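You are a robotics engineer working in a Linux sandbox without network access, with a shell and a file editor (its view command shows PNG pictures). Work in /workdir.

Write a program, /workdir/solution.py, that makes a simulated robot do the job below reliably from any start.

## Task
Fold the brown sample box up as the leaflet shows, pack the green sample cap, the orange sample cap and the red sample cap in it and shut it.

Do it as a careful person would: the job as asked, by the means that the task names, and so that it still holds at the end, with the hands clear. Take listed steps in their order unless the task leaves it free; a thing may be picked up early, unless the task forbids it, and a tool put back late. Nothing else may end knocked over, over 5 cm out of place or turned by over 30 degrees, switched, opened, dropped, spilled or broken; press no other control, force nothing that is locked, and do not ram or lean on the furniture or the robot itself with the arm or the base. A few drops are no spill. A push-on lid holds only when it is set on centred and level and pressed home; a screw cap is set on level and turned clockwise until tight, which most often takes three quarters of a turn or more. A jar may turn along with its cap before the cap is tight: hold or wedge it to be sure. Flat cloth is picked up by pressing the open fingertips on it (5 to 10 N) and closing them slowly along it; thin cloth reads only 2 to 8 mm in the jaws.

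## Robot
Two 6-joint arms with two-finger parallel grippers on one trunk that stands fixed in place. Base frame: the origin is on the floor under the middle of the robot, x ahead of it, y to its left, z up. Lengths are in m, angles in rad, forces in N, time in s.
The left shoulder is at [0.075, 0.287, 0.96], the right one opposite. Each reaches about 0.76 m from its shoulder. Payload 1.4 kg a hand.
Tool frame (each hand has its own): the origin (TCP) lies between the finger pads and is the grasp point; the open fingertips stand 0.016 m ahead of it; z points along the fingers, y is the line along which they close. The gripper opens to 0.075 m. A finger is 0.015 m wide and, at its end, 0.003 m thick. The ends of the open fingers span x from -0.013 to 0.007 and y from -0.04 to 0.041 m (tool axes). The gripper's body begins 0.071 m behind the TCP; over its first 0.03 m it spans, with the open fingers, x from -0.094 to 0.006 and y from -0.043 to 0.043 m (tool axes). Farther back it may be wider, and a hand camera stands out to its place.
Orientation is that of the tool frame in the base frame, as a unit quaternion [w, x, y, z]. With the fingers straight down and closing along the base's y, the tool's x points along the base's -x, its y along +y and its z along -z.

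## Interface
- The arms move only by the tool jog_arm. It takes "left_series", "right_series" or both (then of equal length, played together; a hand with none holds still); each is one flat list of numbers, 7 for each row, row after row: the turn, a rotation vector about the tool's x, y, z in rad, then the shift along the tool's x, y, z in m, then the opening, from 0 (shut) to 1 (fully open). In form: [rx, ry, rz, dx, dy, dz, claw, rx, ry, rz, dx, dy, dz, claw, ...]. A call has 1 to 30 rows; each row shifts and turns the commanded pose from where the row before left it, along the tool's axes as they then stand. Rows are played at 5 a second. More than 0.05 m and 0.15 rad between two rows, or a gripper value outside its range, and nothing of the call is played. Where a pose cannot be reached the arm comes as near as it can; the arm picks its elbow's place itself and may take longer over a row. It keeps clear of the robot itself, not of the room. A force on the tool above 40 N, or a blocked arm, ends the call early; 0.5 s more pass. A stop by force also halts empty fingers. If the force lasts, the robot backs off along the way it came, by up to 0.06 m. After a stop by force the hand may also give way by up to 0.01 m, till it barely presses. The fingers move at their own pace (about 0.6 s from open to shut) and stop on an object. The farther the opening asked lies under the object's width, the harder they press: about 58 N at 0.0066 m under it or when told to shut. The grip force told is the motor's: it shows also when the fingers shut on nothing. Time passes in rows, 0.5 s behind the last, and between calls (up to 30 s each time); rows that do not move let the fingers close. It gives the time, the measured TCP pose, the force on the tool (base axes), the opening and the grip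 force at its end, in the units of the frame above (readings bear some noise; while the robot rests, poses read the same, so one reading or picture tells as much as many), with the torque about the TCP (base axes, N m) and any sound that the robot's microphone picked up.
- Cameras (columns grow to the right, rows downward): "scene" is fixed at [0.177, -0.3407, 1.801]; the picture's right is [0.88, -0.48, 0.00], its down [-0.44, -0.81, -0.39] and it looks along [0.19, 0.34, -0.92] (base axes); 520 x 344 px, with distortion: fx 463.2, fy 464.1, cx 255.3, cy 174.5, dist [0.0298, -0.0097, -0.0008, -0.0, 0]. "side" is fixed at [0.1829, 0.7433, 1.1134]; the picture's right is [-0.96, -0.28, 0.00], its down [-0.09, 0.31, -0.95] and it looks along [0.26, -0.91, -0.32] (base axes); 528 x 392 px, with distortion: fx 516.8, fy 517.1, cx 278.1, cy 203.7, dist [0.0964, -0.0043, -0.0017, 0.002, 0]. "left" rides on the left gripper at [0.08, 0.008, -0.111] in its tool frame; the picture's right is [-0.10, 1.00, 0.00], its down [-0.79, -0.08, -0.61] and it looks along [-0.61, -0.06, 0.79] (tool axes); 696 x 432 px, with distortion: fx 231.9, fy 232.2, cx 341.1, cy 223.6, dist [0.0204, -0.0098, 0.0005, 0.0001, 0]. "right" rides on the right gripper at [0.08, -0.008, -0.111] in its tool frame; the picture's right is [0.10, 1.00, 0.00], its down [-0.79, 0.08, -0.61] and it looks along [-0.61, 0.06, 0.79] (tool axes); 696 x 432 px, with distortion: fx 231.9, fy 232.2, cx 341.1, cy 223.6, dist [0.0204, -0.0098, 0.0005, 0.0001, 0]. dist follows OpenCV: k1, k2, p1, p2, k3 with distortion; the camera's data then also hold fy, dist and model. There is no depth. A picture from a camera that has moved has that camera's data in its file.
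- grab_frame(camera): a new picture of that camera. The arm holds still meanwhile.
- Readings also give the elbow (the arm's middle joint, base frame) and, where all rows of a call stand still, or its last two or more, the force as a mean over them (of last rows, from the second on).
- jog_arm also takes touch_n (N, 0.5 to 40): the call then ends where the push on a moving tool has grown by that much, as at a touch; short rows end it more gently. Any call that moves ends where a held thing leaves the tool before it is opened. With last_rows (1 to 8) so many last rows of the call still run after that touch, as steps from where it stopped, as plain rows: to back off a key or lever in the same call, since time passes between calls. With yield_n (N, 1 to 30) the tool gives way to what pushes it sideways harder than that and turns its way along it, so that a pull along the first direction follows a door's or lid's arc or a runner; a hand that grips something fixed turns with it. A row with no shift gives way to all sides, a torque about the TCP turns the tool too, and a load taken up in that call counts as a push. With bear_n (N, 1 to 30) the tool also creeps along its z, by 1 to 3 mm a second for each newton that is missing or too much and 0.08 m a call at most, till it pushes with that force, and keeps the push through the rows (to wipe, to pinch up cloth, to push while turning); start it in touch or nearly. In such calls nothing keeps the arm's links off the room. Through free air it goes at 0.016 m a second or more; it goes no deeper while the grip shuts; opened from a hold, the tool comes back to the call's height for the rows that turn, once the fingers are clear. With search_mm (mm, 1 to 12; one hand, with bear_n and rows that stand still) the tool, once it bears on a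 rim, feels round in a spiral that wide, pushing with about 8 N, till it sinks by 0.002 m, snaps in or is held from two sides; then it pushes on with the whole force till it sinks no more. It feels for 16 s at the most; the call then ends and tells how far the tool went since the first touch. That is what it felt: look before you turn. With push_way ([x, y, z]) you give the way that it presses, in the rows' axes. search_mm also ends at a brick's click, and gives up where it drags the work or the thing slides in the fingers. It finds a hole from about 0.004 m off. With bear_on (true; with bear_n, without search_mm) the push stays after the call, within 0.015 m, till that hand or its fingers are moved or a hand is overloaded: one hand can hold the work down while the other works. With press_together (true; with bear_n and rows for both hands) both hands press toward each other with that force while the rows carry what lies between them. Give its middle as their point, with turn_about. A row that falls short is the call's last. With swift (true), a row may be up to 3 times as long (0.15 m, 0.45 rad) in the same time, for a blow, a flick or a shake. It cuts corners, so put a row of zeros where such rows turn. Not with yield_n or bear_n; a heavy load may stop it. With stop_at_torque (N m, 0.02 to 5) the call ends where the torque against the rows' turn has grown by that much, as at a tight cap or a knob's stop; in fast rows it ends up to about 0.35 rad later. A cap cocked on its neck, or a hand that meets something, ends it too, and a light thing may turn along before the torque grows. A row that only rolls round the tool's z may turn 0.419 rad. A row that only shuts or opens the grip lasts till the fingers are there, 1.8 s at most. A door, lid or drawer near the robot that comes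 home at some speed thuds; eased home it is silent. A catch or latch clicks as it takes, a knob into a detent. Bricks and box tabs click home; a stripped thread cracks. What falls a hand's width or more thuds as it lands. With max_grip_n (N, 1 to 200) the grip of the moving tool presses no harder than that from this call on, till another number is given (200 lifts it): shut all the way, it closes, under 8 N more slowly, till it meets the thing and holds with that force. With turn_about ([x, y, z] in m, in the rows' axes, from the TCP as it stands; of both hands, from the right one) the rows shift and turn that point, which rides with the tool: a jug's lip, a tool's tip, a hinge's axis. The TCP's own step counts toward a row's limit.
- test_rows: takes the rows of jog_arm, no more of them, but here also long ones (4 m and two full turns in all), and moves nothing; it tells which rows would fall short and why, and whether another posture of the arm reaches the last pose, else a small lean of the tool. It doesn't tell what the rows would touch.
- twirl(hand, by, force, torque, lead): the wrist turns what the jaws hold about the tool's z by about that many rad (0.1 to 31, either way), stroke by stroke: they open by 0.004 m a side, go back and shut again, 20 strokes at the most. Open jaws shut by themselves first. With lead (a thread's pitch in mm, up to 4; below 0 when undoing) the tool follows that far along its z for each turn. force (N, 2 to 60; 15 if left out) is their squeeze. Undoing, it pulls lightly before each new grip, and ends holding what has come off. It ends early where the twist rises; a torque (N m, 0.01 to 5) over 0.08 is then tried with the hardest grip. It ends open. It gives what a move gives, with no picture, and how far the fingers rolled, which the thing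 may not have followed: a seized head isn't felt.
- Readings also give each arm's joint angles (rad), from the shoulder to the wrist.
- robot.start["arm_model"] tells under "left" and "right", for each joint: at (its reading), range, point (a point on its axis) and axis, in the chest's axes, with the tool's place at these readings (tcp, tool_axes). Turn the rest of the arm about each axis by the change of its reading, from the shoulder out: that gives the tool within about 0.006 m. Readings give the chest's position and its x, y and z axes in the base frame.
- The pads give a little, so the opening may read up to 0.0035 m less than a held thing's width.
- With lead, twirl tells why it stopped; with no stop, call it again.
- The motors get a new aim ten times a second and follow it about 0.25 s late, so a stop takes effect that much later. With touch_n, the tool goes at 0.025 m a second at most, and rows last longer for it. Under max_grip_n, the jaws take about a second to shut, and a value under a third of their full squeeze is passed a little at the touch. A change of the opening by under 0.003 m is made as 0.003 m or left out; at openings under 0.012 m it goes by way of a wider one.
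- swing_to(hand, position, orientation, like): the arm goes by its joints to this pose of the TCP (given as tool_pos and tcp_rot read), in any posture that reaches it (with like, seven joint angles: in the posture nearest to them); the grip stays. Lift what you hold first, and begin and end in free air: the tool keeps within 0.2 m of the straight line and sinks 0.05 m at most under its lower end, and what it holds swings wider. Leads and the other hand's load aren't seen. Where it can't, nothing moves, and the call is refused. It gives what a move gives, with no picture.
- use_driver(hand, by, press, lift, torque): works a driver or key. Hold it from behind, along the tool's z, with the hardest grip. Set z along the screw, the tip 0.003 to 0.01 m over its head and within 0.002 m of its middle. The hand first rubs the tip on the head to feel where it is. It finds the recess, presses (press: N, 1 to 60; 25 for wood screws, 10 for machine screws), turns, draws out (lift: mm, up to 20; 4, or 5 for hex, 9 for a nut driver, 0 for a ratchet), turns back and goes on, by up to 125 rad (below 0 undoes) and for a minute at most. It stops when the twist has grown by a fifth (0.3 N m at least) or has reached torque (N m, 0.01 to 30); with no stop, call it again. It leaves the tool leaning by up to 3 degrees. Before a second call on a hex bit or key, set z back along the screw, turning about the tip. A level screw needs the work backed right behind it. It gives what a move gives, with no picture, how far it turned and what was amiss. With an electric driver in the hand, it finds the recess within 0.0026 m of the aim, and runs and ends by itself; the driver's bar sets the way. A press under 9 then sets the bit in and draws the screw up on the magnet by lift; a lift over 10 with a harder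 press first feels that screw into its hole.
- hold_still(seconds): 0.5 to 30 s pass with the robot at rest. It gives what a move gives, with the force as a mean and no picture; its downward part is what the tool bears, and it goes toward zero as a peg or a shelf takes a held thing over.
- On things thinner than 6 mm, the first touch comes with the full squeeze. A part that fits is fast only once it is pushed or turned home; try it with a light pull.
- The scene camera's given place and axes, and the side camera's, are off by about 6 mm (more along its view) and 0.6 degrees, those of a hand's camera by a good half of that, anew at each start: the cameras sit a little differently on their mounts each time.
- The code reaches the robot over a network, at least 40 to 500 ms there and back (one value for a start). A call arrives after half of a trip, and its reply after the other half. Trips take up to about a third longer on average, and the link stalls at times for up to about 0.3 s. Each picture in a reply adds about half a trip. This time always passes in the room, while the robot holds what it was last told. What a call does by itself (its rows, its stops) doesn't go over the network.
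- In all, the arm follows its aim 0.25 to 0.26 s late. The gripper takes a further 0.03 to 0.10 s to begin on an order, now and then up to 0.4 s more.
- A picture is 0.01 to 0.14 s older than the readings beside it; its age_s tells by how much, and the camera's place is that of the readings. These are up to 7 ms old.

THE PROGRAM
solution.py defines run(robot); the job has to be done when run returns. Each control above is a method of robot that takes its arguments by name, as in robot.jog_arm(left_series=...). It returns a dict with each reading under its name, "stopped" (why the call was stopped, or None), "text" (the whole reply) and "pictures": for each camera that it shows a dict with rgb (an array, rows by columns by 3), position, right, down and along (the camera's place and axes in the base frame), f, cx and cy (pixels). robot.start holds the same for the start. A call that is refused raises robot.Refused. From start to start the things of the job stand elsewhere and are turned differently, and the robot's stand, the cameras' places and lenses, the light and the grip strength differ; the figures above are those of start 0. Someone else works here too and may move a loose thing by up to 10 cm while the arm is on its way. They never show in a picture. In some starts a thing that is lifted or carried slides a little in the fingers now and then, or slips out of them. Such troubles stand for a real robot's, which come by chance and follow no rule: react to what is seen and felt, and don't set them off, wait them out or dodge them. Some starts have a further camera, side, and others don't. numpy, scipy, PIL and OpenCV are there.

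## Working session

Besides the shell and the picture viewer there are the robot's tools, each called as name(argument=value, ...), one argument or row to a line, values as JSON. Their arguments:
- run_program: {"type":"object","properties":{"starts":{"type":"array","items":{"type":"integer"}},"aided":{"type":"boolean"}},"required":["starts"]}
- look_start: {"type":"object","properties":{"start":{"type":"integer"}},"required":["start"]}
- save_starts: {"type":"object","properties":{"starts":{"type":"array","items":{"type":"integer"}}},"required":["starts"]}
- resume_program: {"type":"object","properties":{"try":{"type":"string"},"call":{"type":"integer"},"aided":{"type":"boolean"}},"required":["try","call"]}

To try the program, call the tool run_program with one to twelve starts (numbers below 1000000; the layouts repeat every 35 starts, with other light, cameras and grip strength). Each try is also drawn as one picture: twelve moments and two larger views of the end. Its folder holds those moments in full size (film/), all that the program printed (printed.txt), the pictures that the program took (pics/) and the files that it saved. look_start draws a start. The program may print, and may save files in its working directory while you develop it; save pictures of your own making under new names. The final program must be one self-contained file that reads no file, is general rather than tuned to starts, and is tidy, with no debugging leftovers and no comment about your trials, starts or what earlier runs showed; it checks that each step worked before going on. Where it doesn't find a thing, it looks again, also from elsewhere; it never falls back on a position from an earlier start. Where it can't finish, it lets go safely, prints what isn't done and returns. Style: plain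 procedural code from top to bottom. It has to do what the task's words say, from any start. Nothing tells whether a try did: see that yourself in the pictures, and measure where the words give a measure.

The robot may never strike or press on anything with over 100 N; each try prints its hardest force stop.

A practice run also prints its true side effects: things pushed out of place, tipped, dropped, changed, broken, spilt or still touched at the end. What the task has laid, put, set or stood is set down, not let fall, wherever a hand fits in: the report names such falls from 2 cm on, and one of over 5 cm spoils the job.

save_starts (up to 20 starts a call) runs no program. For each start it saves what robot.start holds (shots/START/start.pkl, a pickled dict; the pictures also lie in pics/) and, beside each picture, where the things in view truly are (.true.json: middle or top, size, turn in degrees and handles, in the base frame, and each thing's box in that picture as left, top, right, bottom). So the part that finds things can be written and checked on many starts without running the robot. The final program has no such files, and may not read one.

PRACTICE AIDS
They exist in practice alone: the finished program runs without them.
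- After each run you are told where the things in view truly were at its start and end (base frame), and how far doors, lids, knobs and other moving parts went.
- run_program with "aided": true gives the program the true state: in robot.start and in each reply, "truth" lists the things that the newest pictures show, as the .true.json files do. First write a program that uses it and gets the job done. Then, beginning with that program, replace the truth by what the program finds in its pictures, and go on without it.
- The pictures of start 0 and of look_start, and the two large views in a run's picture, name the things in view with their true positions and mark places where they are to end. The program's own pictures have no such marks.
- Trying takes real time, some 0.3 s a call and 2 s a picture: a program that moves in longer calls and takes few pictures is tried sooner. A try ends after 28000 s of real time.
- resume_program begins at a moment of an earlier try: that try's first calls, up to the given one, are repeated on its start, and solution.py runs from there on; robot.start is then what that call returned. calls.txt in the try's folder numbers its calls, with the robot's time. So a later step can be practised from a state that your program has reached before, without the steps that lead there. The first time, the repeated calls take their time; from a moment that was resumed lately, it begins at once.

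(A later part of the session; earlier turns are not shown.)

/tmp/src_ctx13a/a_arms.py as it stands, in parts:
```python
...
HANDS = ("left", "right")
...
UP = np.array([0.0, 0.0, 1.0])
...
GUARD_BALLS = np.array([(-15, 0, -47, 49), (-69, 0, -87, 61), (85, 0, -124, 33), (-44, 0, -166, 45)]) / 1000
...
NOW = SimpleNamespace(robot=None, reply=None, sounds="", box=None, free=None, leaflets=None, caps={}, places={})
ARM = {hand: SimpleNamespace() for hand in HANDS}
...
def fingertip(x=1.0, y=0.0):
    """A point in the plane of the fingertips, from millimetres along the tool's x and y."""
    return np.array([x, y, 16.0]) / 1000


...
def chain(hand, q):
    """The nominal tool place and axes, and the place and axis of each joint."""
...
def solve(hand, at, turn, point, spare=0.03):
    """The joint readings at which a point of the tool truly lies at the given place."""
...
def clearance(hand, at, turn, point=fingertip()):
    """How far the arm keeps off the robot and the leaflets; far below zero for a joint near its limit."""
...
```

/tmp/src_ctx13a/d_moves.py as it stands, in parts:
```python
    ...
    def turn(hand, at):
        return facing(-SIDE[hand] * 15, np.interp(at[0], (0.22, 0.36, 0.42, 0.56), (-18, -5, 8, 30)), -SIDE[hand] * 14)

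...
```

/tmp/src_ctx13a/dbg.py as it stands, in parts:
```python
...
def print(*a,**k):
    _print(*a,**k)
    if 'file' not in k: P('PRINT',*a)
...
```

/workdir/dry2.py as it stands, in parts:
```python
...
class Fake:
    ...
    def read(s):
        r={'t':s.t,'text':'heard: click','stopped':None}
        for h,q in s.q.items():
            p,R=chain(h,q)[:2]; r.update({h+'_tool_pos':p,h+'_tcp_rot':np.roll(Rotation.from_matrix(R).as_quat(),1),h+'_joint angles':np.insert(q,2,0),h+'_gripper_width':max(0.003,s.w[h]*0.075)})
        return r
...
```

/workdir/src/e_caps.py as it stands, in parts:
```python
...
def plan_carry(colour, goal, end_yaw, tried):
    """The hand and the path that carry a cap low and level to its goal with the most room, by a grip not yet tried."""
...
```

```bash
cd /workdir; cat exp/f3.py; cat kfit2.py; cat col2.py; cat ld.py; cat dry2.py; cat d2.sh
```

```text
RESUME_CALL=703
def pinch_new(hand, crease, out, length, force=20, inward=4, slow=False):
    def way(opening, height, reach=None):
        far = np.sqrt(length ** 2 - height ** 2) - np.sqrt((reach or opening) ** 2 - height ** 2) - 1.5
        roll = np.degrees(np.arcsin((height - 5) / opening))
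        return to(spot(*(np.array(crease) + far * np.array(out)), 3), astride(out, pitch, roll), opening, point=finger(out, -1, opening + 3, x))
    at = spot(*(np.array(crease) - (68 - length) * np.array(out)), 3)
    pitch = first_reachable(hand, range(0, 18, 2), lambda p: [(at, astride(out, p, 32), finger(out, -1, 50, 1))])
    x = 1 if pitch < 8 else 5
    hover(hand, way(74, 0, 66.5))
    go(hand, to(at), to(push=-force * UP), step=0.005, push_step=3)
    push = -force * UP - inward * along(*out, 0)
    go(hand, way(70, 0, 66.5), dict(way(66, 0), push=push), way(63, 0), way(60, 0),
       *[way(w, h) for w, h in ((57, 6), (54, 12), (51, 19), (48, 26))], turn_step=0.075 if slow else 0.148, hold=1)
    P('   top grip',round(NOW.reply[hand+'_gripper_force']),'w',round(gap(hand)))
    go(hand, to(gap=75, point=finger(out, -1, 75, x)), to(push=np.zeros(3)), to(ARM[hand].aim['at'] + 0.01 * UP),
       to(at + 0.05 * UP, astride(out, pitch, 5)), push_step=10, hold=0)
VAR=[dict(),dict(slow=True),dict(force=16,inward=0)]
def trial(k,hand,name,crease,out,length):
    for i in range(2):
        P('TRIAL',name,hand,'var',k%3,i)
        try: pinch_new(hand,crease,out,length,**VAR[k%3])
        except (Trouble,NOW.robot.Refused) as e: P('trouble',e); back_off(); survey({name:(0,44)}); return
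        survey({name:(0,44)}); P('RESULT',name,hand,'var',k%3,i,round(DB.truth.get(name,-99)))
        if DB.truth.get(name,0)>11: return
def probe():
    rng=np.random.default_rng(int(abs(NOW.box['x'])*1e7)); res=[]; rest(*HANDS)
    while len(res)<260:
        h=HANDS[len(res)%2]; s=SIDE[h]; R=facing(s*rng.uniform(-120,100),rng.uniform(-15,30),rng.uniform(-20,20))
        p=np.array([rng.uniform(0.17,0.29),s*rng.uniform(-0.08,0.55),rng.uniform(0.76,0.88)])
        try: q=inverse(h,p,R); q1=inverse(h,p+[0.1,0,0.04],R)
        except Trouble: continue
        if min((np.array([q,q1])-JOINT_LOW).min(),(JOINT_HIGH-np.array([q,q1])).min())<0.06: continue
        p0,Ra=ARM[h].command; rows=[]
        for pp in (p+[0.1,0,0.04],p):
            rows+=[*rotvec(Ra.T@R),*(Ra.T@(pp-p0)),1.0]; p0,Ra=pp,R
        try: res.append((h,q,NOW.robot.r.test_rows(**{h+'_series':[float(x) for x in rows]})['text']))
        except NOW.robot.Refused as e: res.append((h,q,'refused '+str(e)))
    pickle.dump((res,{h:ARM[h].error for h in HANDS}),open('probe.pkl','wb'))
def quick():
    set_up(); k=int(NOW.caps['red'][0]*1e4); clear_way(("front","left side"))
    for goal,items in ((NOW.places['front'],(('right','top',(-111,10),FRONTWARD,43.5),('left','flap',(230.5,-5),LIDWARD,32))),
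                       (NOW.places['left wing'],(('left','right wing',(170,-97),(0,-1),32.5),)),
                       (NOW.places['left side'],(('left','right side',(20,-101.5),(0,-1),41),('right','left side',(20,101.5),(0,1),41)))):
        try: achieve('drag',lambda:lies_at(*goal,0.025,8),lambda:drag_stroke(goal,NOW.places['pivot']),6)
        except Trouble as e: P('trouble',e); continue
        for it in items: k+=1; trial(k,*it)
    probe()
def run(robot):
    if robot.start['t']>100: resume(robot,'061_start12'); guarded(lambda:(close_lid(),survey({"back": (30, 94), "lid": (-10, 100)}, ({}, dict(back=88, lid=94, flap=84), dict(back=55, lid=55, flap=57)))))
    else: begin(Spy(robot)); DB.truth=truth_of(robot.start.get('truth',[])); guarded(quick)
exec(open('ld.py').read())
from scipy.optimize import minimize
D=pickle.load(open('probe.pkl','rb'))
Pp=np.array([d[4] for d in D]); R=np.array([d[5] for d in D]); y=np.array([1 if d[2]=='ok' else -1 for d in D]); S=np.array([SIDE[d[1]] for d in D])
def marg(x):
    B=x[:16].reshape(4,4).copy(); T=x[16:19]; rs,top=x[19],x[20]
    C=Pp[:,None]*1e3+np.einsum('nij,kj->nki',R,B[:,:3]*[1,0,1])
    m1=np.linalg.norm(np.maximum(np.abs(C)-T,0),axis=2)-B[:,3]
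    d=np.hypot(C[...,0]-60,np.abs(C[...,1])-300); m2=np.hypot(d,np.maximum(C[...,2]-top,0))-rs-B[:,3]
    return np.minimum(m1,m2).min(1),m1,m2
x0=np.r_[GUARD_BALLS.ravel()*1e3,TRUNK*1e3,60,1000.]
sd=np.r_[[10.]*16,10,40,15,20,40]
def cost(x): m=marg(x)[0]; return np.logaddexp(0,-y*m/2).sum()+0.5*(((x-x0)/sd)**2).sum()
r=minimize(cost,x0,method='BFGS'); x=r.x; print(r.fun,cost(x0)); print(np.round(x[:16].reshape(4,4)),np.round(x[16:]))
m,m1,m2=marg(x); print('body',np.round(np.sort(m[y<0])[::-1][:25])); print('ok',np.round(np.sort(m[y>0])[:25]))
for i in np.argsort(-m*(y<0))[:10]:
    yaw=np.degrees(np.arctan2(-R[i,1,0],-R[i,0,0])); print(round(m[i]),D[i][1],D[i][0],np.round(Pp[i]*1e3),round(yaw),np.round(m1[i]),np.round(m2[i]),np.round(np.degrees(D[i][6])))
exec(open('ld.py').read())
import json
V=[]
for r in sorted(glob.glob('runs/06*')):
    if not os.path.exists(r+'/views/001.pkl'): continue
    for f in sorted(glob.glob(r+'/views/*.pkl'))[:17]:
        d=pickle.load(open(f,'rb'))
        if len(d['truth'].get('caps',[]))==3 and int(f[-7:-4]) in (1,2,3,4,6,9,11,13,16): V.append((r[5:]+f[-8:-4],mkview(d),d['truth']['caps']))
for n in range(35):
    S=pickle.load(open(f'shots/{n}/start.pkl','rb'))
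    for cam,pic in S['pictures'].items():
        if cam=='side': continue
        v=SimpleNamespace(**pic,camera=cam); v.pose=np.array(v.position),np.array([v.right,v.down,v.along]).T; classify(v)
        T=json.load(open(f'shots/{n}/pics/000_scene.true.json')); T=T if isinstance(T,list) else T['things']
        caps=[t['centre'] for t in T if t['name']=='sample cap']
        if len(caps)==3: V.append((f's{n}{cam}',v,caps))
for t,v,c in V:
    tb=(v.card<-0.9)&(v.light>-0.5); v.T=np.median(v.logs[tb],axis=0) if tb.sum()>300 else np.array([.08,0,-.15])
old=cap_colours
def make(a,b,c,d,e):
    def f(v):
        red,green,blue=np.moveaxis(v.logs-v.T,-1,0)
        fiery=(red-green>c)&(red-blue>d); yellowish=green-blue>e*(red-green)
        return {"green":(green-red>a)&(green-blue>b),"orange":fiery&yellowish,"red":fiery&~yellowish}
    return f
def score(f):
    global cap_colours
    cap_colours=f; out=[]
    for k,c in enumerate(CAPS):
        ok=0;bad=[]
        for t,v,caps in V:
            p=find_cap([v],c)
            if p is None: continue
            if norm(p-caps[k][:2])<0.045: ok+=1
            else: bad.append((t,np.round(p,2).tolist()))
        out.append(f'{c} {ok} bad{len(bad)} {bad[:2]}')
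    return ' | '.join(out)
print(len(V),'old',score(old))
for p in ((0.55,0.24,0.33,0.65,0.5),(0.4,0.24,0.28,0.6,0.45),(0.4,0.28,0.28,0.5,0.4),(0.3,0.2,0.22,0.5,0.35),(0.3,0.28,0.33,0.5,0.45)): print(p,score(make(*p)))
# floor pixels
G=[]
for t,v,c in V:
    if v.camera!='scene': continue
    L=v.logs-v.T; fl=(L[...,1]-L[...,0]>0.4); G.append(np.percentile((L[...,1]-L[...,2])[fl],[50,90,97]))
print(np.percentile(G,[0,50,100],axis=0).round(2))
import glob,sys,pickle,os
src=''.join(open(f).read() for f in sorted(glob.glob('/workdir/src/[a-z]_*.py')))
exec(src); np.set_printoptions(precision=4, suppress=True, linewidth=250)
def mkview(d): return classify(SimpleNamespace(**d))
def overlay(v,box,pose=None,k=2):
    im=cv2.resize(v.rgb[:,:,::-1],None,fx=k,fy=k,interpolation=cv2.INTER_CUBIC).copy(); pose=pose or v.pose
    m=match_edges(v,box,pose,3)
    for s in solids(box):
        px=project(v,s,pose); n=len(px)//2
        cv2.polylines(im,[np.int32((px[:n]+.5)*k*8-4)],True,(255,0,0),1,cv2.LINE_AA,shift=3)
    for p in m.pixels: cv2.circle(im,tuple(np.int32((p+.5)*k*8-4)),8,(0,0,255),-1,shift=3)
    return im
"dry run with an ideal robot: reach and clearances.  dry2.py [-v] layouts"
import sys
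exec(open('ld.py').read())
MAPS=pickle.load(open('maps.pkl','rb'))
def spheres(h,q,w):
    p,R,O,A=chain(h,q); L=[(x,y,-90,22) for x in(-75,-44,-13) for y in(-24,24)]+[(88,0,-111,32),(40,0,-115,12),(-44,0,-130,35),(-44,0,-166,40)]
    L+=[(x,s*(w/2+t),z,r) for s in(1,-1) for x,t,z,r in((-2,0,4,8),(-10,0,-18,14),(-22,-4,-48,22))]
    L=np.array(L)/1e3; C=list(p+L[:,:3]@R.T); r=list(L[:,3])
    for t in np.linspace(0,1,6): C.append(O[3]+(O[2]-O[3])*t); r.append(0.04)
    K=np.vstack([p+np.array(((-20,0,-45),(-80,0,-86),(-10,0,-86),(80,0,-111),(-44,0,-120),(-44,0,-166)))/1e3@R.T,O[3]])
    return np.array(C),np.array(r),K
RB=np.array([44,51,35,28,40,45,45])/1e3; RA=np.array([25,23,22,0,54,67,45])/1e3
def body(h,q):
    p,R=chain(h,q)[:2]; k=p+GUARD_BALLS[:,:3]@R.T
    return (np.minimum(np.linalg.norm(np.maximum(np.abs(k)-TRUNK,0),axis=1),np.linalg.norm(np.maximum(np.abs(k-shoulder(h))-0.048*UP,0),axis=1)-0.04)-GUARD_BALLS[:,3]).min()
def wedge(C,foot,y0,y1,xs):
    "distance to an A-frame: foot x, half width xs, y range, 0.26 high"
    dx=np.abs(C[:,0]-foot-xs); z=C[:,2]-TABLE; n=np.array([0.26,xs])/np.hypot(0.26,xs)
    d=np.maximum(dx-xs,z-0.26); dy=np.maximum(np.maximum(y0-C[:,1],C[:,1]-y1),0)
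    return np.where(dy>0,np.hypot(np.maximum(d,0),dy),d)
def caller():
    f=sys._getframe(1); L=[]
    while f.f_code.co_name!='run':
        if f.f_code.co_name not in ('play','move','go','travel','servo','settle','<lambda>','jog_arm','achieve','act'): L.append(f.f_code.co_name)
        f=f.f_back
    return '<'.join(L[:4])
def step():
    f=sys._getframe(1)
    while f.f_back.f_code.co_name!='run': f=f.f_back
    return f.f_code.co_name
QUE={h:[] for h in HANDS}; _target=target
def target(h,q,aim): QUE[h].append(q); return _target(h,q,aim)
JOINT_PLAY=JOINT_PLAY*0
class Fake:
    class Refused(Exception): pass
    def __init__(s):
        s.q={h:inverse(h,np.array([0.29,SIDE[h]*0.29,0.93]),facing(0)) for h in HANDS}; s.c={h:chain(h,q)[:2] for h,q in s.q.items()}; s.w={h:1 for h in s.q}; s.t=0; s.start=s.read(); s.worst={}; s.qc=dict(s.q); s.pics=0; s.calls=0; s.T={}
    def read(s):
        r={'t':s.t,'text':'heard: click','stopped':None}
        for h,q in s.q.items():
            p,R=chain(h,q)[:2]; r.update({h+'_tool_pos':p,h+'_tcp_rot':np.roll(Rotation.from_matrix(R).as_quat(),1),h+'_joint angles':np.insert(q,2,0),h+'_gripper_width':max(0.003,s.w[h]*0.075)})
        return r
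    def jog_arm(s,**kw):
        rows={h:np.reshape(kw[h+'_series'],(-1,7)) for h in s.q if h+'_series' in kw}; who=caller()
        for i in range(len(next(iter(rows.values())))):
            s.t+=0.2
            for h,r in rows.items():
                p,R=s.c[h]; s.c[h]=(p+R@r[i,3:6],R@rot(r[i,:3])); s.w[h]=r[i,6]; qc=inverse(h,*s.c[h]); s.qc[h]=qc; s.q[h]=QUE[h].pop(0)
            (A,a,_),(B,b,_)=[spheres(h,s.q[h]+sag(h,s.q[h]),s.w[h]*75) for h in s.q]; KA,KB=[spheres(h,s.qc[h],0)[2] for h in s.q]
            m={'arms':min((np.linalg.norm(A[:,None]-B,axis=2)-a[:,None]-b).min(),(np.linalg.norm(KA[:,None]-KB,axis=2)-RA[:,None]-RA).min())-0.012,'plate':min(body(h,s.qc[h]) for h in s.q)}
            C=np.vstack([A,B]); r=np.r_[a,b]; hi=np.r_[0:10,22:32]
            m['table']=(C[hi,2]-TABLE-r[hi]).min()+0.005
            m['leafL']=(wedge(C,s.xe+0.225,s.ye+0.785,2,0.1)-r).min(); m['leafB']=(wedge(C,s.foot,-0.3,0.15,0.1)-r).min()
            if 'cap' not in who: m['caps']=min((np.hypot(np.maximum(np.linalg.norm(C[:,:2]-p,axis=1)-0.029,0),np.maximum(C[:,2]-TABLE-0.026,0))-r).min() for p in NOW.caps.values()) if NOW.caps else 1
            S=[x for x in solids(NOW.box) if x[:,2].max()>TABLE+0.015]
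            if S:
                Pp=np.vstack([np.linspace(x[j],x[(j+1)%len(x)],8) for x in S for j in range(len(x))]+[np.linspace(a,b,8) for x in S if len(x)==8 for a,b in zip(np.linspace(x[0],x[1],8),np.linspace(x[3],x[2],8))]); hb=np.r_[0:10,16:32,38:44]
                if not who.startswith('carry_stroke'): m['box']=(np.linalg.norm(C[hb,None]-Pp,axis=2)-r[hb,None]).min()
                if who.startswith(('come','survey','locate','rest','pack')): hf=np.r_[10:16,32:38]; hf=np.r_[10:16] if list(rows)==['left'] else np.r_[32:38] if list(rows)==['right'] else hf; m['fing']=(np.linalg.norm(C[hf,None]-Pp,axis=2)-r[hf,None]).min()
            for k,v in m.items(): s.worst[who,k]=min(s.worst.get((who,k),(1,'')),(v,' '.join(h[0]+str(np.round(ARM[h].aim['at']*100).astype(int)) for h in rows)))
        s.t+=0.8; s.calls+=1; s.T[who.split('<')[-1] if 0 else step()]=s.t; return s.read()
    def hold_still(s,seconds): s.t+=seconds; return s.read()
def one(n):
    global calibrate,map_table,find_cap,take_view,measure,check_cap,is_packed,table_edges
    box,caps,free=MAPS[n]; F=Fake(); NOW.free=free; NOW.caps={}; NOW.box=dict(box)
    xe,foot,ye=_edges(); F.xe,F.foot,F.ye=xe,foot,ye; x,y=np.moveaxis(GRID,-1,0)
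    xe=round(xe*20+.2)/20; ye=round(ye*20-.2)/20; F.xe,F.ye=xe,ye; free=(x>xe)&(y>ye)&(y<0.58)&((x<foot)|free); free&=~((y>ye+0.785)&(x>xe+0.225)&(x<xe+0.42)); NOW.free=free; NOW.leaflets=distances(~free&(x>xe+0.08)&(y>ye+0.05))
    calibrate=lambda:[0]; map_table=lambda v:0; check_cap=lambda h:0; is_packed=lambda *a:True
    find_cap=lambda v,c: NOW.caps.get(c,np.array(caps[CAPS.index(c)]))
    def take_view(c): F.pics+=1; F.t+=0.5
    def measure(views,guesses,loose,turns,reach):
        b=dict(NOW.box)
        if len(guesses)>1: b.update(guesses[1])
        for k,r in loose.items():
            if r==(0,44): b[k]+=9
        return SimpleNamespace(box=b,hits=99,share=1)
    moves=[]
    global carry_cap
    def carry_cap(c,h,p): moves.append(f"{c[0]}{np.round(NOW.caps[c]*100).astype(int)}>{np.round(p[-1][0][:2]*100).astype(int)}"); return _cc(c,h,p)
    print(f'{n} {xe:.2f} {foot:.2f} {ye:.2f}',end=' '); CAR.clear(); run(F); moves.insert(0,''.join(CAR))
    print(f't{F.t:.0f}',' '.join(moves[:-3]).replace('[ ','[').replace(' -','-'))
    seen={('box','shut')}; '-v' in sys.argv and print('  ',' '.join(OPT).replace('pinch','p').replace('fold_e','e').replace('fold','f')); OPT.clear()
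    for (who,k),(v,w) in sorted(F.worst.items(),key=lambda i:i[1][0]):
        key=(k,who.split('<')[-1])
        if v<(0.03 if '-v' in sys.argv else 0.008) and key not in seen: print(f'      {k} {v*1e3:.0f} {who} {w}'); seen.add(key)
OPT=[]; _fr=first_reachable
def first_reachable(h,o,p):
    r=_fr(h,o,p); t=f"{sys._getframe(1).f_code.co_name[:6]}{h[0]}{np.round(r)}"
    if not OPT or OPT[-1]!=t: OPT.append(t)
    return r
CAR=[]; _cs=carry_stroke; _br=bring
def carry_stroke(g): CAR[-1]=str(int(CAR[-1])+1); _cs(g)
def bring(g): CAR.append('0'); _br(g)
import builtins
def print(*a,**k):
    if a and a[0]!='The box is folded, packed and shut.' and a!=LAST[0]: builtins.print(*a,**k)
    LAST[0]=a
LAST=[0]
_edges=table_edges; _cc=carry_cap
if __name__=='__main__':
    L=[int(a) for a in sys.argv[1:] if a.isdigit()] or range(35)
    for n in L: one(n)
#!/bin/bash
cd /workdir; (python3 dry2.py $(seq 0 17) > v/d1.txt 2>&1 &  python3 dry2.py $(seq 18 34) > v/d2.txt 2>&1; wait); cat v/d1.txt v/d2.txt
```

```bash
cd /workdir; sed -n 405,482p runs/065_start43/out.txt | cut -c1-200; grep places runs/065_start43/out.txt; sed -n 424,470p runs/065_start14/out.txt | cut -c1-200; ls runs/065_start43; tail -5 runs/065_start43/calls.txt | cut -c1-300
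```

```text
lift_off:1       t739 l[16 -29 85] e[-9 -4 7] w0 F[1 -0 -2] LFE90 RFE90 LBE85 RBE85 FW89 WT90 IW89 box[-7 -1 -0.5]
rise:5           t740 l[17 -25 105] e[-8 -0 5] w0 F[-0 -0 -2] LFE90 RFE90 LBE85 RBE85 FW89 WT90 IW89 box[-7 -1 -0.5]
survey:12        t742 l[184 16 137] e[0 -2 7] w0 F[-2 -2 0] r[-114 61 129] e[-1 1 -1] w0 F[2 -3 0] LFE90 RFE90 LBE85 RBE85 FW89 WT90 IW89 box[-7 -1 -0.5]
  measure v63 hits496 share0.99 1.0s LS89 RS90 LFE87(90) RFE87 LBE87 RBE87(85) FW88 WT97(90) IW91
SURVEY 0.346 0.003 98.0 LS89 RS90 LFE87(90) RFE87 LBE87 RBE87(85) FW88 WT97(90) IW91 box[-3 -0 -0.5]
## state 377 t742 real1571 survey
## state 377 t742 real1571 step the back wall
MOVE CAP green [0.263  0.3869] -> [ 0.216 -0.112]
come:3           t747 l[392 24 97] e[-0 -4 8] w75 F[-0 -3 -0] r[-328 127 170] e[1 4 -0] w0 F[-0 -3 1] LFE90 RFE90 LBE85 RBE85 IW89 box[-3 -0 -0.4]
carry_cap:3      t749 l[393 27 81] e[1 -1 2] w75 F[-1 -0 1] LFE90 RFE90 LBE85 RBE85 IW89 box[-3 -0 -0.4]
  cap green 1 [0.2584 0.3887] [6.8 0.3]
carry_cap:8      t751 l[396 32 36] e[2 -1 1] w75 F[-1 -0 2] LFE90 RFE90 LBE85 RBE85 IW89 box[-3 -0 -0.4]
carry_cap:9      t752 l[396 32 35] e[2 -1 0] w75 F[-1 -0 2] LFE90 RFE90 LBE85 RBE85 IW89 box[-3 -0 -0.4]
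carry_cap:10     t754 l[394 33 9] e[0 0 -0] w75 F[-1 -0 2] LFE90 RFE90 LBE85 RBE85 IW89 box[-3 -0 -0.4]
carry_cap:13     t757 l[395 34 8] e[0 1 -1] w56 F[-1 0 2] LFE90 RFE90 LBE85 RBE85 IW89 box[-3 -0 -0.4]
carry_cap:15     t765 l[-94 147 58] e[2 3 -5] w56 F[6 1 -0] LFE90 RFE90 LBE85 RBE85 IW89 box[-3 -0 -0.4]
carry_cap:17     t767 l[-92 147 61] e[4 3 -2] w56 F[7 2 -0] LFE90 RFE90 LBE85 RBE85 IW89 box[-3 -0 -0.4]
carry_cap:18     t769 l[-90 141 9] e[5 -3 -2] w56 F[0 -0 4] LFE90 RFE90 LBE85 RBE85 IW89 box[-3 -0 -0.4]
carry_cap:23     t771 l[-97 133 90] e[-1 -12 -1] w66 F[-0 0 -2] LFE90 RFE90 LBE85 RBE85 IW89 box[-3 -0 -0.4]
## state 389 t771 real1614 cap
MOVE CAP green [ 0.2185 -0.1065] -> [ 0.256 -0.22 ]
  !! 774.9 ["stopped in row 14 (right hand): the arm was blocked (arm near the robot's body); the commanded pose is now the measured one"]
come:3           t775 r[-121 127 92] e[0 0 0] w75 F[0 -1 -2] l[268 7 177] e[0 0 0] w66 F[-1 2 -1] LFE90 RFE90 LBE85 RBE85 IW89 box[-3 -0 -0.5]
PRINT green cap: a move was cut short (stopped in row 14 (right hand): the arm was blocked (arm near the robot's body); the commanded pose is now the measured one)
leave:2          t776 l[263 -4 224] e[-5 -12 7] w75 F[1 -0 -2] LFE90 RFE90 LBE85 RBE85 IW89 box[-3 -0 -0.4]
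leave:2          t778 r[-120 123 137] e[1 -3 5] w75 F[1 0 -1] LFE90 RFE90 LBE85 RBE85 IW89 box[-3 -0 -0.5]
locate:6         t781 l[287 6 175] e[-5 -9 5] w75 F[-1 0 2] r[-285 105 174] e[-3 9 4] w75 F[0 0 -3] LFE90 RFE90 LBE85 RBE85 IW89 box[-3 -0 -0.4]
  cap green 3 [ 0.2195 -0.0937] [-5.2 12.8]
come:3           t786 l[-84 137 91] e[-6 -1 2] w75 F[4 1 0] r[-330 132 175] e[-1 9 5] w75 F[1 -4 1] LFE90 RFE90 LBE85 RBE85 IW89 box[-3 -0 -0.4]
carry_cap:3      t788 l[-82 137 79] e[-4 -1 0] w75 F[-0 0 2] LFE90 RFE90 LBE85 RBE85 IW89 box[-3 -0 -0.4]
  cap green 1 [ 0.2205 -0.1112] [-4.2 -4.7]
carry_cap:8      t790 l[-105 133 41] e[-10 -7 6] w75 F[4 -0 1] LFE90 RFE90 LBE85 RBE85 IW89 box[-3 -0 -0.4]
  !! 790.8 ["left hand out of reach, approached as far as the arm can: row 1 (row 1: the arm would meet the robot's body; short by 0.012 m and 0.017 rad)"]
carry_cap:9      t791 l[-106 134 41] e[0 0 0] w75 F[2 -1 1] LFE90 RFE90 LBE85 RBE85 IW89 box[-3 -0 -0.4]
PRINT green cap: a move was cut short (None)
leave:2          t792 l[-103 132 87] e[-11 -1 8] w75 F[-4 -0 1] LFE90 RFE90 LBE85 RBE85 IW89 box[-3 -0 -0.4]
rise:5           t794 l[-96 135 130] e[-4 2 0] w75 F[-0 1 -1] LFE90 RFE90 LBE85 RBE85 IW89 box[-3 -0 -0.4]
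leave:2          t795 r[-328 141 215] e[3 9 2] w75 F[-0 -0 -2] LFE90 RFE90 LBE85 RBE85 IW89 box[-3 -0 -0.4]
locate:6         t799 l[288 21 170] e[-4 6 -0] w75 F[-1 -3 0] r[-284 104 167] e[-1 8 -3] w75 F[-1 -0 2] LFE90 RFE90 LBE85 RBE85 IW89 box[-3 -0 -0.4]
  cap green 3 [ 0.2175 -0.0953] [-7.1 11.2]
  !! 803.4 ["right hand out of reach, approached as far as the arm can: row 11 (row 11: the arm would meet the robot's body; short by 0.02 m and 0.105 rad)"]
come:3           t803 r[-97 141 91] e[0 0 0] w75 F[0 -0 2] l[301 39 169] e[0 0 0] w75 F[-0 -3 1] LFE90 RFE90 LBE85 RBE85 IW89 box[-3 -0 -0.5]
PRINT green cap: a move was cut short (None)
leave:2          t805 l[306 43 210] e[4 4 2] w75 F[-1 1 -2] LFE90 RFE90 LBE85 RBE85 IW89 box[-3 -0 -0.5]
leave:2          t806 r[-97 138 127] e[-1 -1 -4] w75 F[1 -0 -1] LFE90 RFE90 LBE85 RBE85 IW89 box[-3 -0 -0.5]
locate:6         t810 l[292 17 171] e[-0 2 1] w75 F[1 0 2] r[-283 98 165] e[-0 2 -5] w75 F[-0 -0 -2] LFE90 RFE90 LBE85 RBE85 IW89 box[-3 -0 -0.4]
  cap green 3 [ 0.2174 -0.0948] [-7.3 11.7]
  !! 814.1 ["left hand out of reach, approached as far as the arm can: row 13 (row 13: the arm would meet the robot's body; short by 0.006 m and 0.017 rad)"]
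come:3           t814 l[-67 144 86] e[0 0 0] w75 F[4 1 0] r[-329 127 166] e[0 0 0] w75 F[-0 -3 0] LFE90 RFE90 LBE85 RBE85 IW89 box[-3 -0 -0.4]
PRINT green cap: a move was cut short (None)
leave:2          t816 l[-61 146 123] e[-6 3 -1] w75 F[1 1 -1] LFE90 RFE90 LBE85 RBE85 IW89 box[-3 -0 -0.4]
leave:2          t817 r[-329 131 207] e[1 6 1] w75 F[-0 -0 -0] LFE90 RFE90 LBE85 RBE85 IW89 box[-3 -0 -0.4]
locate:6         t821 l[281 11 161] e[-12 -4 -9] w75 F[-1 -3 1] r[-284 106 167] e[-1 10 -3] w75 F[-1 0 2] LFE90 RFE90 LBE85 RBE85 IW89 box[-3 -0 -0.4]
  cap green 3 [ 0.2175 -0.0949] [-7.2 11.6]
  !! 825.8 ["right hand out of reach, approached as far as the arm can: row 14 (row 14: the arm would meet the robot's body; short by 0.014 m and 0.105 rad)"]
come:3           t826 r[-94 141 90] e[0 0 0] w75 F[1 -4 -0] l[296 27 161] e[0 0 0] w75 F[-1 -3 0] LFE90 RFE90 LBE85 RBE85 IW89 box[-3 -0 -0.5]
PRINT green cap: a move was cut short (None)
leave:2          t827 l[300 32 203] e[3 5 2] w75 F[-2 0 -2] LFE90 RFE90 LBE85 RBE85 IW89 box[-3 -0 -0.5]
leave:2          t829 r[-108 146 127] e[3 2 1] w75 F[1 -0 -2] LFE90 RFE90 LBE85 RBE85 IW89 box[-3 -0 -0.5]
locate:6         t833 l[291 16 171] e[-1 1 1] w75 F[1 0 2] r[-281 102 167] e[1 6 -3] w75 F[1 4 -2] LFE90 RFE90 LBE85 RBE85 IW89 box[-3 -0 -0.4]
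  cap green 3 [ 0.2181 -0.0948] [-6.5 11.7]
  !! 836.5 ["right hand out of reach, approached as far as the arm can: row 9 (row 9: the arm would meet the robot's body; short by 0.008 m and 0.035 rad)"]
come:3           t836 r[-83 141 92] e[0 0 0] w75 F[-0 -0 2] l[309 30 175] e[0 0 0] w75 F[-2 -3 1] LFE90 RFE90 LBE85 RBE85 IW89 box[-3 -0 -0.5]
PRINT green cap: a move was cut short (None)
leave:2          t838 l[310 35 216] e[1 3 1] w75 F[0 1 -1] LFE90 RFE90 LBE85 RBE85 IW89 box[-3 -0 -0.4]
leave:2          t840 r[-87 141 127] e[-6 1 -5] w75 F[1 1 -2] LFE90 RFE90 LBE85 RBE85 IW89 box[-3 -0 -0.5]
locate:6         t843 l[292 12 172] e[-0 -3 2] w75 F[1 -0 2] r[-288 103 165] e[-6 7 -5] w75 F[-0 -0 -3] LFE90 RFE90 LBE85 RBE85 IW89 box[-3 -0 -0.4]
  cap green 3 [ 0.2184 -0.0948] [-6.2 11.7]
  !! 847.0 ["left hand out of reach, approached as far as the arm can: row 13 (row 13: the arm would meet the robot's body; short by 0.004 m and 0.017 rad)"]
come:3           t847 l[-68 142 82] e[0 0 0] w75 F[4 -0 1] r[-332 131 165] e[0 0 0] w75 F[0 -4 0] LFE90 RFE90 LBE85 RBE85 IW89 box[-3 -0 -0.4]
PRINT green cap: a move was cut short (None)
leave:2          t848 l[-65 144 119] e[-10 4 -1] w75 F[1 1 -1] LFE90 RFE90 LBE85 RBE85 IW89 box[-3 -0 -0.4]
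leave:2          t850 r[-332 134 207] e[-0 4 3] w75 F[0 0 -1] LFE90 RFE90 LBE85 RBE85 IW89 box[-3 -0 -0.4]
locate:6         t854 l[279 12 162] e[-14 -3 -8] w75 F[-0 -4 1] r[-285 104 169] e[-3 8 -1] w75 F[-0 -0 2] LFE90 RFE90 LBE85 RBE85 IW89 box[-3 -0 -0.4]
  cap green 3 [ 0.2177 -0.0948] [-6.9 11.7]
PRINT Stopped: couldn't move the green cap. Not done: the back wall, the wings and the flap, packing the caps, shutting the lid.
leave:2          t856 l[271 7 190] e[-9 -4 -12] w75 F[-1 -0 -1] LFE90 RFE90 LBE85 RBE85 IW89 box[-3 -0 -0.4]
leave:2          t858 r[-285 111 210] e[-0 7 1] w75 F[0 -1 -2] LFE90 RFE90 LBE85 RBE85 IW89 box[-3 -0 -0.4]
places {'pivot': [0.33, 0.003], 'right side': [0.41, 0.035, 194.0], 'left side': [0.41, -0.035, 166.0], 'front': [0.342, 0.006, 98.0], 'lid': [0.365, -0.068, 98.0], 'right wing': [0.38, 0.01, 225.0], 'left wing': [0.365, -0.022, 135.0], 'flap': [0.375, 0.0, 86.0]} edges [ 0.152  0.628 -0.344] caps {'green': array([0.2599, 0.326 ]), 'orange': array([ 0.525 , -0.1233]), 'red': array([ 0.3847, -0.2405])}
MOVE CAP green [0.2327 0.4155] -> [ 0.236 -0.184]
come:3           t754 l[481 41 99] e[0 -2 10] w75 F[2 -2 0] r[-272 111 172] e[1 -2 2] w0 F[1 1 -2] LFE90 RFE90 LBE85 RBE85 WT92 IW87 box[-1 0 -0.2]
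carry_cap:3      t756 l[482 45 82] e[1 1 3] w75 F[-1 0 2] LFE90 RFE90 LBE85 RBE85 WT92 IW87 box[-1 0 -0.2]
  cap green 1 [0.2332 0.4217] [5.5 2.3]
carry_cap:8      t758 l[489 42 39] e[2 -1 4] w75 F[-1 -0 2] LFE90 RFE90 LBE85 RBE85 WT92 IW87 box[-1 0 -0.2]
carry_cap:9      t759 l[489 43 35] e[2 1 -0] w75 F[-1 -1 2] LFE90 RFE90 LBE85 RBE85 WT92 IW87 box[-1 0 -0.2]
carry_cap:10     t761 l[486 44 9] e[-0 2 0] w75 F[-1 -1 2] LFE90 RFE90 LBE85 RBE85 WT92 IW87 box[-1 0 -0.2]
carry_cap:13     t763 l[487 43 9] e[1 1 -0] w56 F[-0 -1 2] LFE90 RFE90 LBE85 RBE85 WT92 IW87 box[-1 0 -0.2]
carry_cap:15     t772 l[-106 136 52] e[7 11 -11] w56 F[7 2 -0] LFE90 RFE90 LBE85 RBE85 WT92 IW87 box[-1 0 -0.1]
carry_cap:17     t773 l[-118 126 59] e[-4 1 -4] w56 F[1 0 -2] LFE90 RFE90 LBE85 RBE85 WT92 IW87 box[-1 0 -0.1]
  !! 775.1 ["left hand out of reach, approached as far as the arm can: row 7 (row 7: the arm would meet the robot's body; short by 0.004 m and 0.0 rad)"]
carry_cap:18     t775 l[-114 124 13] e[0 0 0] w56 F[-1 -1 2] LFE90 RFE90 LBE85 RBE85 WT92 IW87 box[-1 0 -0.1]
PRINT green cap: a move was cut short (None)
  !! 776.0 ["left hand out of reach, approached as far as the arm can: row 1 (row 1: the arm would meet the robot's body; short by 0.014 m and 0.017 rad)"]
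back_off:9       t776 l[-114 124 13] e[0 0 0] w56 F[-0 0 1] LFE90 RFE90 LBE85 RBE85 WT92 IW87 box[-1 0 -0.1]
rise:5           t777 l[-117 122 78] e[-2 -2 -6] w56 F[-0 0 -1] LFE90 RFE90 LBE85 RBE85 WT92 IW87 box[-1 0 -0.1]
locate:6         t782 l[351 -2 173] e[3 -7 3] w74 F[-1 -3 1] r[-228 82 173] e[-2 -5 3] w75 F[-0 4 -2] LFE90 RFE90 LBE85 RBE85 WT92 IW87 box[-1 0 0.1]
  cap green 3 [ 0.2358 -0.1858] [-1.9  4.8]
come:3           t785 r[-120 129 93] e[-4 3 4] w75 F[0 -3 -0] l[363 15 173] e[2 -8 3] w74 F[-1 -2 0] LFE90 RFE90 LBE85 RBE85 WT92 IW87 box[-1 0 -0.1]
carry_cap:3      t786 r[-118 127 79] e[-3 1 0] w75 F[-1 -0 2] LFE90 RFE90 LBE85 RBE85 WT92 IW87 box[-1 0 -0.1]
  cap green 1 [ 0.2385 -0.1933] [ 0.8 -2.7]
carry_cap:8      t788 r[-128 123 36] e[-5 -1 1] w75 F[1 0 2] LFE90 RFE90 LBE85 RBE85 WT92 IW87 box[-1 0 -0.1]
carry_cap:9      t790 r[-127 124 35] e[-3 -0 -0] w75 F[-1 -0 2] LFE90 RFE90 LBE85 RBE85 WT92 IW87 box[-1 0 -0.1]
carry_cap:10     t791 r[-125 126 9] e[-2 2 0] w75 F[-1 -0 2] LFE90 RFE90 LBE85 RBE85 WT92 IW87 box[-1 0 -0.1]
carry_cap:13     t794 r[-125 126 9] e[-2 2 -0] w56 F[-1 -1 3] LFE90 RFE90 LBE85 RBE85 WT92 IW87 box[-1 0 -0.1]
carry_cap:15     t799 r[-114 124 69] e[-0 -1 6] w56 F[-2 2 -0] LFE90 RFE90 LBE85 RBE85 WT92 IW87 box[-1 0 -0.1]
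carry_cap:17     t800 r[-115 127 62] e[-1 2 -1] w56 F[0 0 2] LFE90 RFE90 LBE85 RBE85 WT92 IW87 box[-1 0 -0.1]
carry_cap:18     t803 r[-115 126 12] e[-1 1 1] w56 F[0 0 2] LFE90 RFE90 LBE85 RBE85 WT92 IW87 box[-1 0 -0.1]
carry_cap:23     t805 r[-111 116 95] e[2 -9 4] w66 F[-0 0 -2] LFE90 RFE90 LBE85 RBE85 WT92 IW87 box[-1 0 -0.1]
## state 416 t805 real1573 cap
MOVE CAP green [ 0.2349 -0.1852] -> [ 0.272 -0.296]
come:3           t806 r[-116 123 95] e[-1 -4 6] w75 F[1 -3 0] l[363 16 172] e[3 -7 2] w74 F[-3 -3 0] LFE90 RFE90 LBE85 RBE85 WT92 IW87 box[-1 0 -0.1]
carry_cap:3      t808 r[-117 126 80] e[-2 -1 1] w75 F[1 0 2] LFE90 RFE90 LBE85 RBE85 WT92 IW87 box[-1 0 -0.1]
  cap green 1 [ 0.2349 -0.1842] [-0.8 -3.6]
carry_cap:8      t810 r[-114 127 35] e[-1 0 0] w75 F[-1 -0 2] LFE90 RFE90 LBE85 RBE85 WT92 IW87 box[-1 0 -0.1]
carry_cap:10     t812 r[-116 125 10] e[-3 -2 1] w75 F[0 -0 2] LFE90 RFE90 LBE85 RBE85 WT92 IW87 box[-1 0 -0.1]
carry_cap:13     t814 r[-117 127 8] e[-3 1 -1] w56 F[-0 -0 2] LFE90 RFE90 LBE85 RBE85 WT92 IW87 box[-1 0 -0.1]
carry_cap:15     t819 r[-235 107 44] e[-6 1 1] w56 F[2 3 0] LFE90 RFE90 LBE85 RBE85 WT92 IW87 box[-1 0 0.1]
carry_cap:17     t820 r[-231 105 43] e[-1 -0 0] w56 F[-0 2 1] LFE90 RFE90 LBE85 RBE85 WT92 IW87 box[-1 0 0.1]
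carry_cap:18     t822 r[-233 99 13] e[-3 -7 2] w56 F[-0 -0 2] LFE90 RFE90 LBE85 RBE85 WT92 IW87 box[-1 0 0.1]
carry_cap:23     t824 r[-232 97 96] e[-3 -8 5] w66 F[-0 1 -2] LFE90 RFE90 LBE85 RBE85 WT92 IW87 box[-1 0 0.1]
## state 426 t824 real1598 cap
survey:12        t828 l[188 15 121] e[4 -3 -9] w0 F[2 2 0] r[-114 64 128] e[-1 4 -2] w0 F[-1 3 -1] LFE90 RFE90 LBE85 RBE85 WT92 IW87 box[-1 0 -0.0]
  measure v73 hits456 share0.99 0.3s LS90 RS91 LFE87 RFE87(90) LBE87 RBE88 FW89 WT89(92) IW91(87)
SURVEY 0.343 -0.054 98.3 LS90 RS91 LFE87 RFE87(90) LBE87 RBE88 FW89 WT89(92) IW91(87) box[-1 -0 -0.2]
## state 429 t828 real1604 survey
come:3           t832 r[-5 108 77] e[-5 6 -5] w30 F[-3 2 -0] l[363 17 172] e[2 -4 2] w0 F[-2 -3 -0] LFE90 RFE90 LBE85 RBE85 WT92 IW87 LF0 box[-1 -0 -0.2]
calls.txt
film
film.png
out.txt
pics
printed.txt
solution.py
states
views
441 854.1 s grab_frame
442 854.5 s grab_frame
443 854.8 s grab_frame
444 856.4 s jog_arm
445 857.9 s jog_arm
```

```bash
cd /workdir; cat > t.py <<'E'
exec(open('ld.py').read())
S=pickle.load(open('runs/065_start43/states/0389.pkl','rb')); vars(NOW).update(S['now'])
for h in HANDS: vars(ARM[h]).update(S['arm'][h]); print(h,np.round(np.degrees(ARM[h].error[:6]),1),np.round(ARM[h].error[6:9]*1e3),np.round(np.degrees(ARM[h].error[9:11]),1))
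def show(h,at,turn):
    q=solve(h,at,turn,fingertip()); p,R,O,A=chain(h,q); balls=p+GUARD_BALLS[:,:3]@R.T
    print(h,np.round(at*1e3),'yaw',round(np.degrees(np.arctan2(-turn[1,0],-turn[0,0]))),'pitch',round(np.degrees(np.arccos(-turn[2,2]))),'clear',round(clearance(h,at,turn)*1e3),'q',np.round(np.degrees(q)),'balls',np.round(balls*1e3).astype(int).tolist(),'O',np.round(O[2:5]*1e3).astype(int).tolist())
tried=[]
for i in range(7):
    h,path=plan_carry('green',np.array([.256,-.22]),None,tried)
    show(h,path[0][0]+0.08*UP,path[0][1]); show(h,*path[0]); NOW.caps['green']=np.array([.218,-.095])
D=pickle.load(open('probe.pkl','rb'))
print(len(D),D[0])
E
python3 t.py
```

```text
left [ 1.8  0.6  1.2 -5.3  2.1  0.1] [-2. -3.  6.] [ 0.  -0.9]
right [-1.3  0.8  0.8 -0.2  1.7  0.4] [1. 3. 1.] [ 0.3 -1.1]
right [ 218. -106.  829.] yaw 75 pitch 0 clear 34 q [ 55.  12. 123.  44.  88. -21.] balls [[215, -85, 893], [228, -34, 934], [194, -185, 967], [225, -60, 1012]] O [[103, -238, 1218], [225, -61, 1086], [225, -60, 1012]]
right [ 218. -106.  749.] yaw 75 pitch 0 clear 21 q [ 56.  25. 129.  26.  88. -21.] balls [[214, -84, 812], [228, -33, 853], [194, -184, 887], [225, -59, 931]] O [[134, -193, 1200], [225, -60, 1006], [225, -59, 932]]
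left [218. -95. 829.] yaw -90 pitch 20 clear 40 q [ 65.  30.  98.  37.  79. -22.] balls [[222, -73, 893], [227, -112, 947], [223, 46, 935], [231, -64, 1015]] O [[125, 162, 1189], [223, -46, 1087], [231, -64, 1015]]
left [218. -95. 749.] yaw -90 pitch 20 clear 23 q [ 65.  39. 103.  22.  79. -22.] balls [[222, -75, 812], [227, -114, 867], [223, 44, 855], [230, -66, 934]] O [[139, 130, 1164], [222, -48, 1006], [230, -66, 934]]
right [218. -95. 829.] yaw 75 pitch 0 clear 33 q [ 57.  14. 121.  45.  88. -20.] balls [[214, -74, 893], [228, -22, 934], [193, -173, 968], [224, -49, 1012]] O [[106, -230, 1216], [224, -49, 1086], [224, -49, 1012]]
right [218. -95. 749.] yaw 75 pitch 0 clear 20 q [ 57.  26. 127.  27.  88. -20.] balls [[213, -73, 812], [227, -21, 853], [193, -172, 887], [224, -48, 931]] O [[134, -186, 1197], [224, -48, 1006], [224, -48, 932]]
left [218. -95. 829.] yaw -90 pitch 20 clear 40 q [ 65.  30.  98.  37.  79. -22.] balls [[222, -73, 893], [227, -112, 947], [223, 46, 935], [231, -64, 1015]] O [[125, 162, 1189], [223, -46, 1087], [231, -64, 1015]]
left [218. -95. 749.] yaw -90 pitch 20 clear 23 q [ 65.  39. 103.  22.  79. -22.] balls [[222, -75, 812], [227, -114, 867], [223, 44, 855], [230, -66, 934]] O [[139, 130, 1164], [222, -48, 1006], [230, -66, 934]]
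right [218. -95. 829.] yaw 90 pitch 30 clear 32 q [ 45.  -8. 146.  19.  66. -42.] balls [[212, -106, 894], [212, -82, 956], [217, -232, 906], [216, -145, 1010]] O [[48, -312, 1221], [196, -165, 1079], [216, -145, 1010]]
right [218. -95. 749.] yaw 90 pitch 30 clear 12 q [ 45.  11. 154.  -8.  66. -42.] balls [[212, -105, 813], [212, -81, 875], [217, -231, 825], [216, -144, 929]] O [[110, -250, 1219], [196, -164, 998], [216, -144, 929]]
right [218. -95. 829.] yaw 60 pitch 0 clear 36 q [ 55.  14. 120.  45.  88.  -7.] balls [[218, -75, 893], [245, -29, 933], [173, -166, 969], [235, -53, 1012]] O [[110, -230, 1216], [235, -54, 1086], [235, -53, 1012]]
right [218. -95. 749.] yaw 60 pitch 0 clear 14 q [ 55.  26. 126.  27.  88.  -7.] balls [[217, -74, 812], [244, -28, 853], [172, -165, 888], [235, -52, 931]] O [[139, -187, 1196], [235, -53, 1006], [235, -52, 932]]
left [218. -95. 829.] yaw -90 pitch 20 clear 40 q [ 65.  30.  98.  37.  79. -22.] balls [[222, -73, 893], [227, -112, 947], [223, 46, 935], [231, -64, 1015]] O [[125, 162, 1189], [223, -46, 1087], [231, -64, 1015]]
left [218. -95. 749.] yaw -90 pitch 20 clear 23 q [ 65.  39. 103.  22.  79. -22.] balls [[222, -75, 812], [227, -114, 867], [223, 44, 855], [230, -66, 934]] O [[139, 130, 1164], [222, -48, 1006], [230, -66, 934]]
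1560 ('_start1', 'left', 'ok', np.float64(0.06756659600335913), array([0.2167, 0.5088, 0.8123]), array([[-0.1293, -0.9882,  0.0823],
       [-0.9857,  0.1372,  0.0982],
       [-0.1084, -0.0684, -0.9918]]), array([-1.0081,  0.2157,  2.2953,  0.5033,  1.5536,  0.4296]), 'every row is in reach')
```

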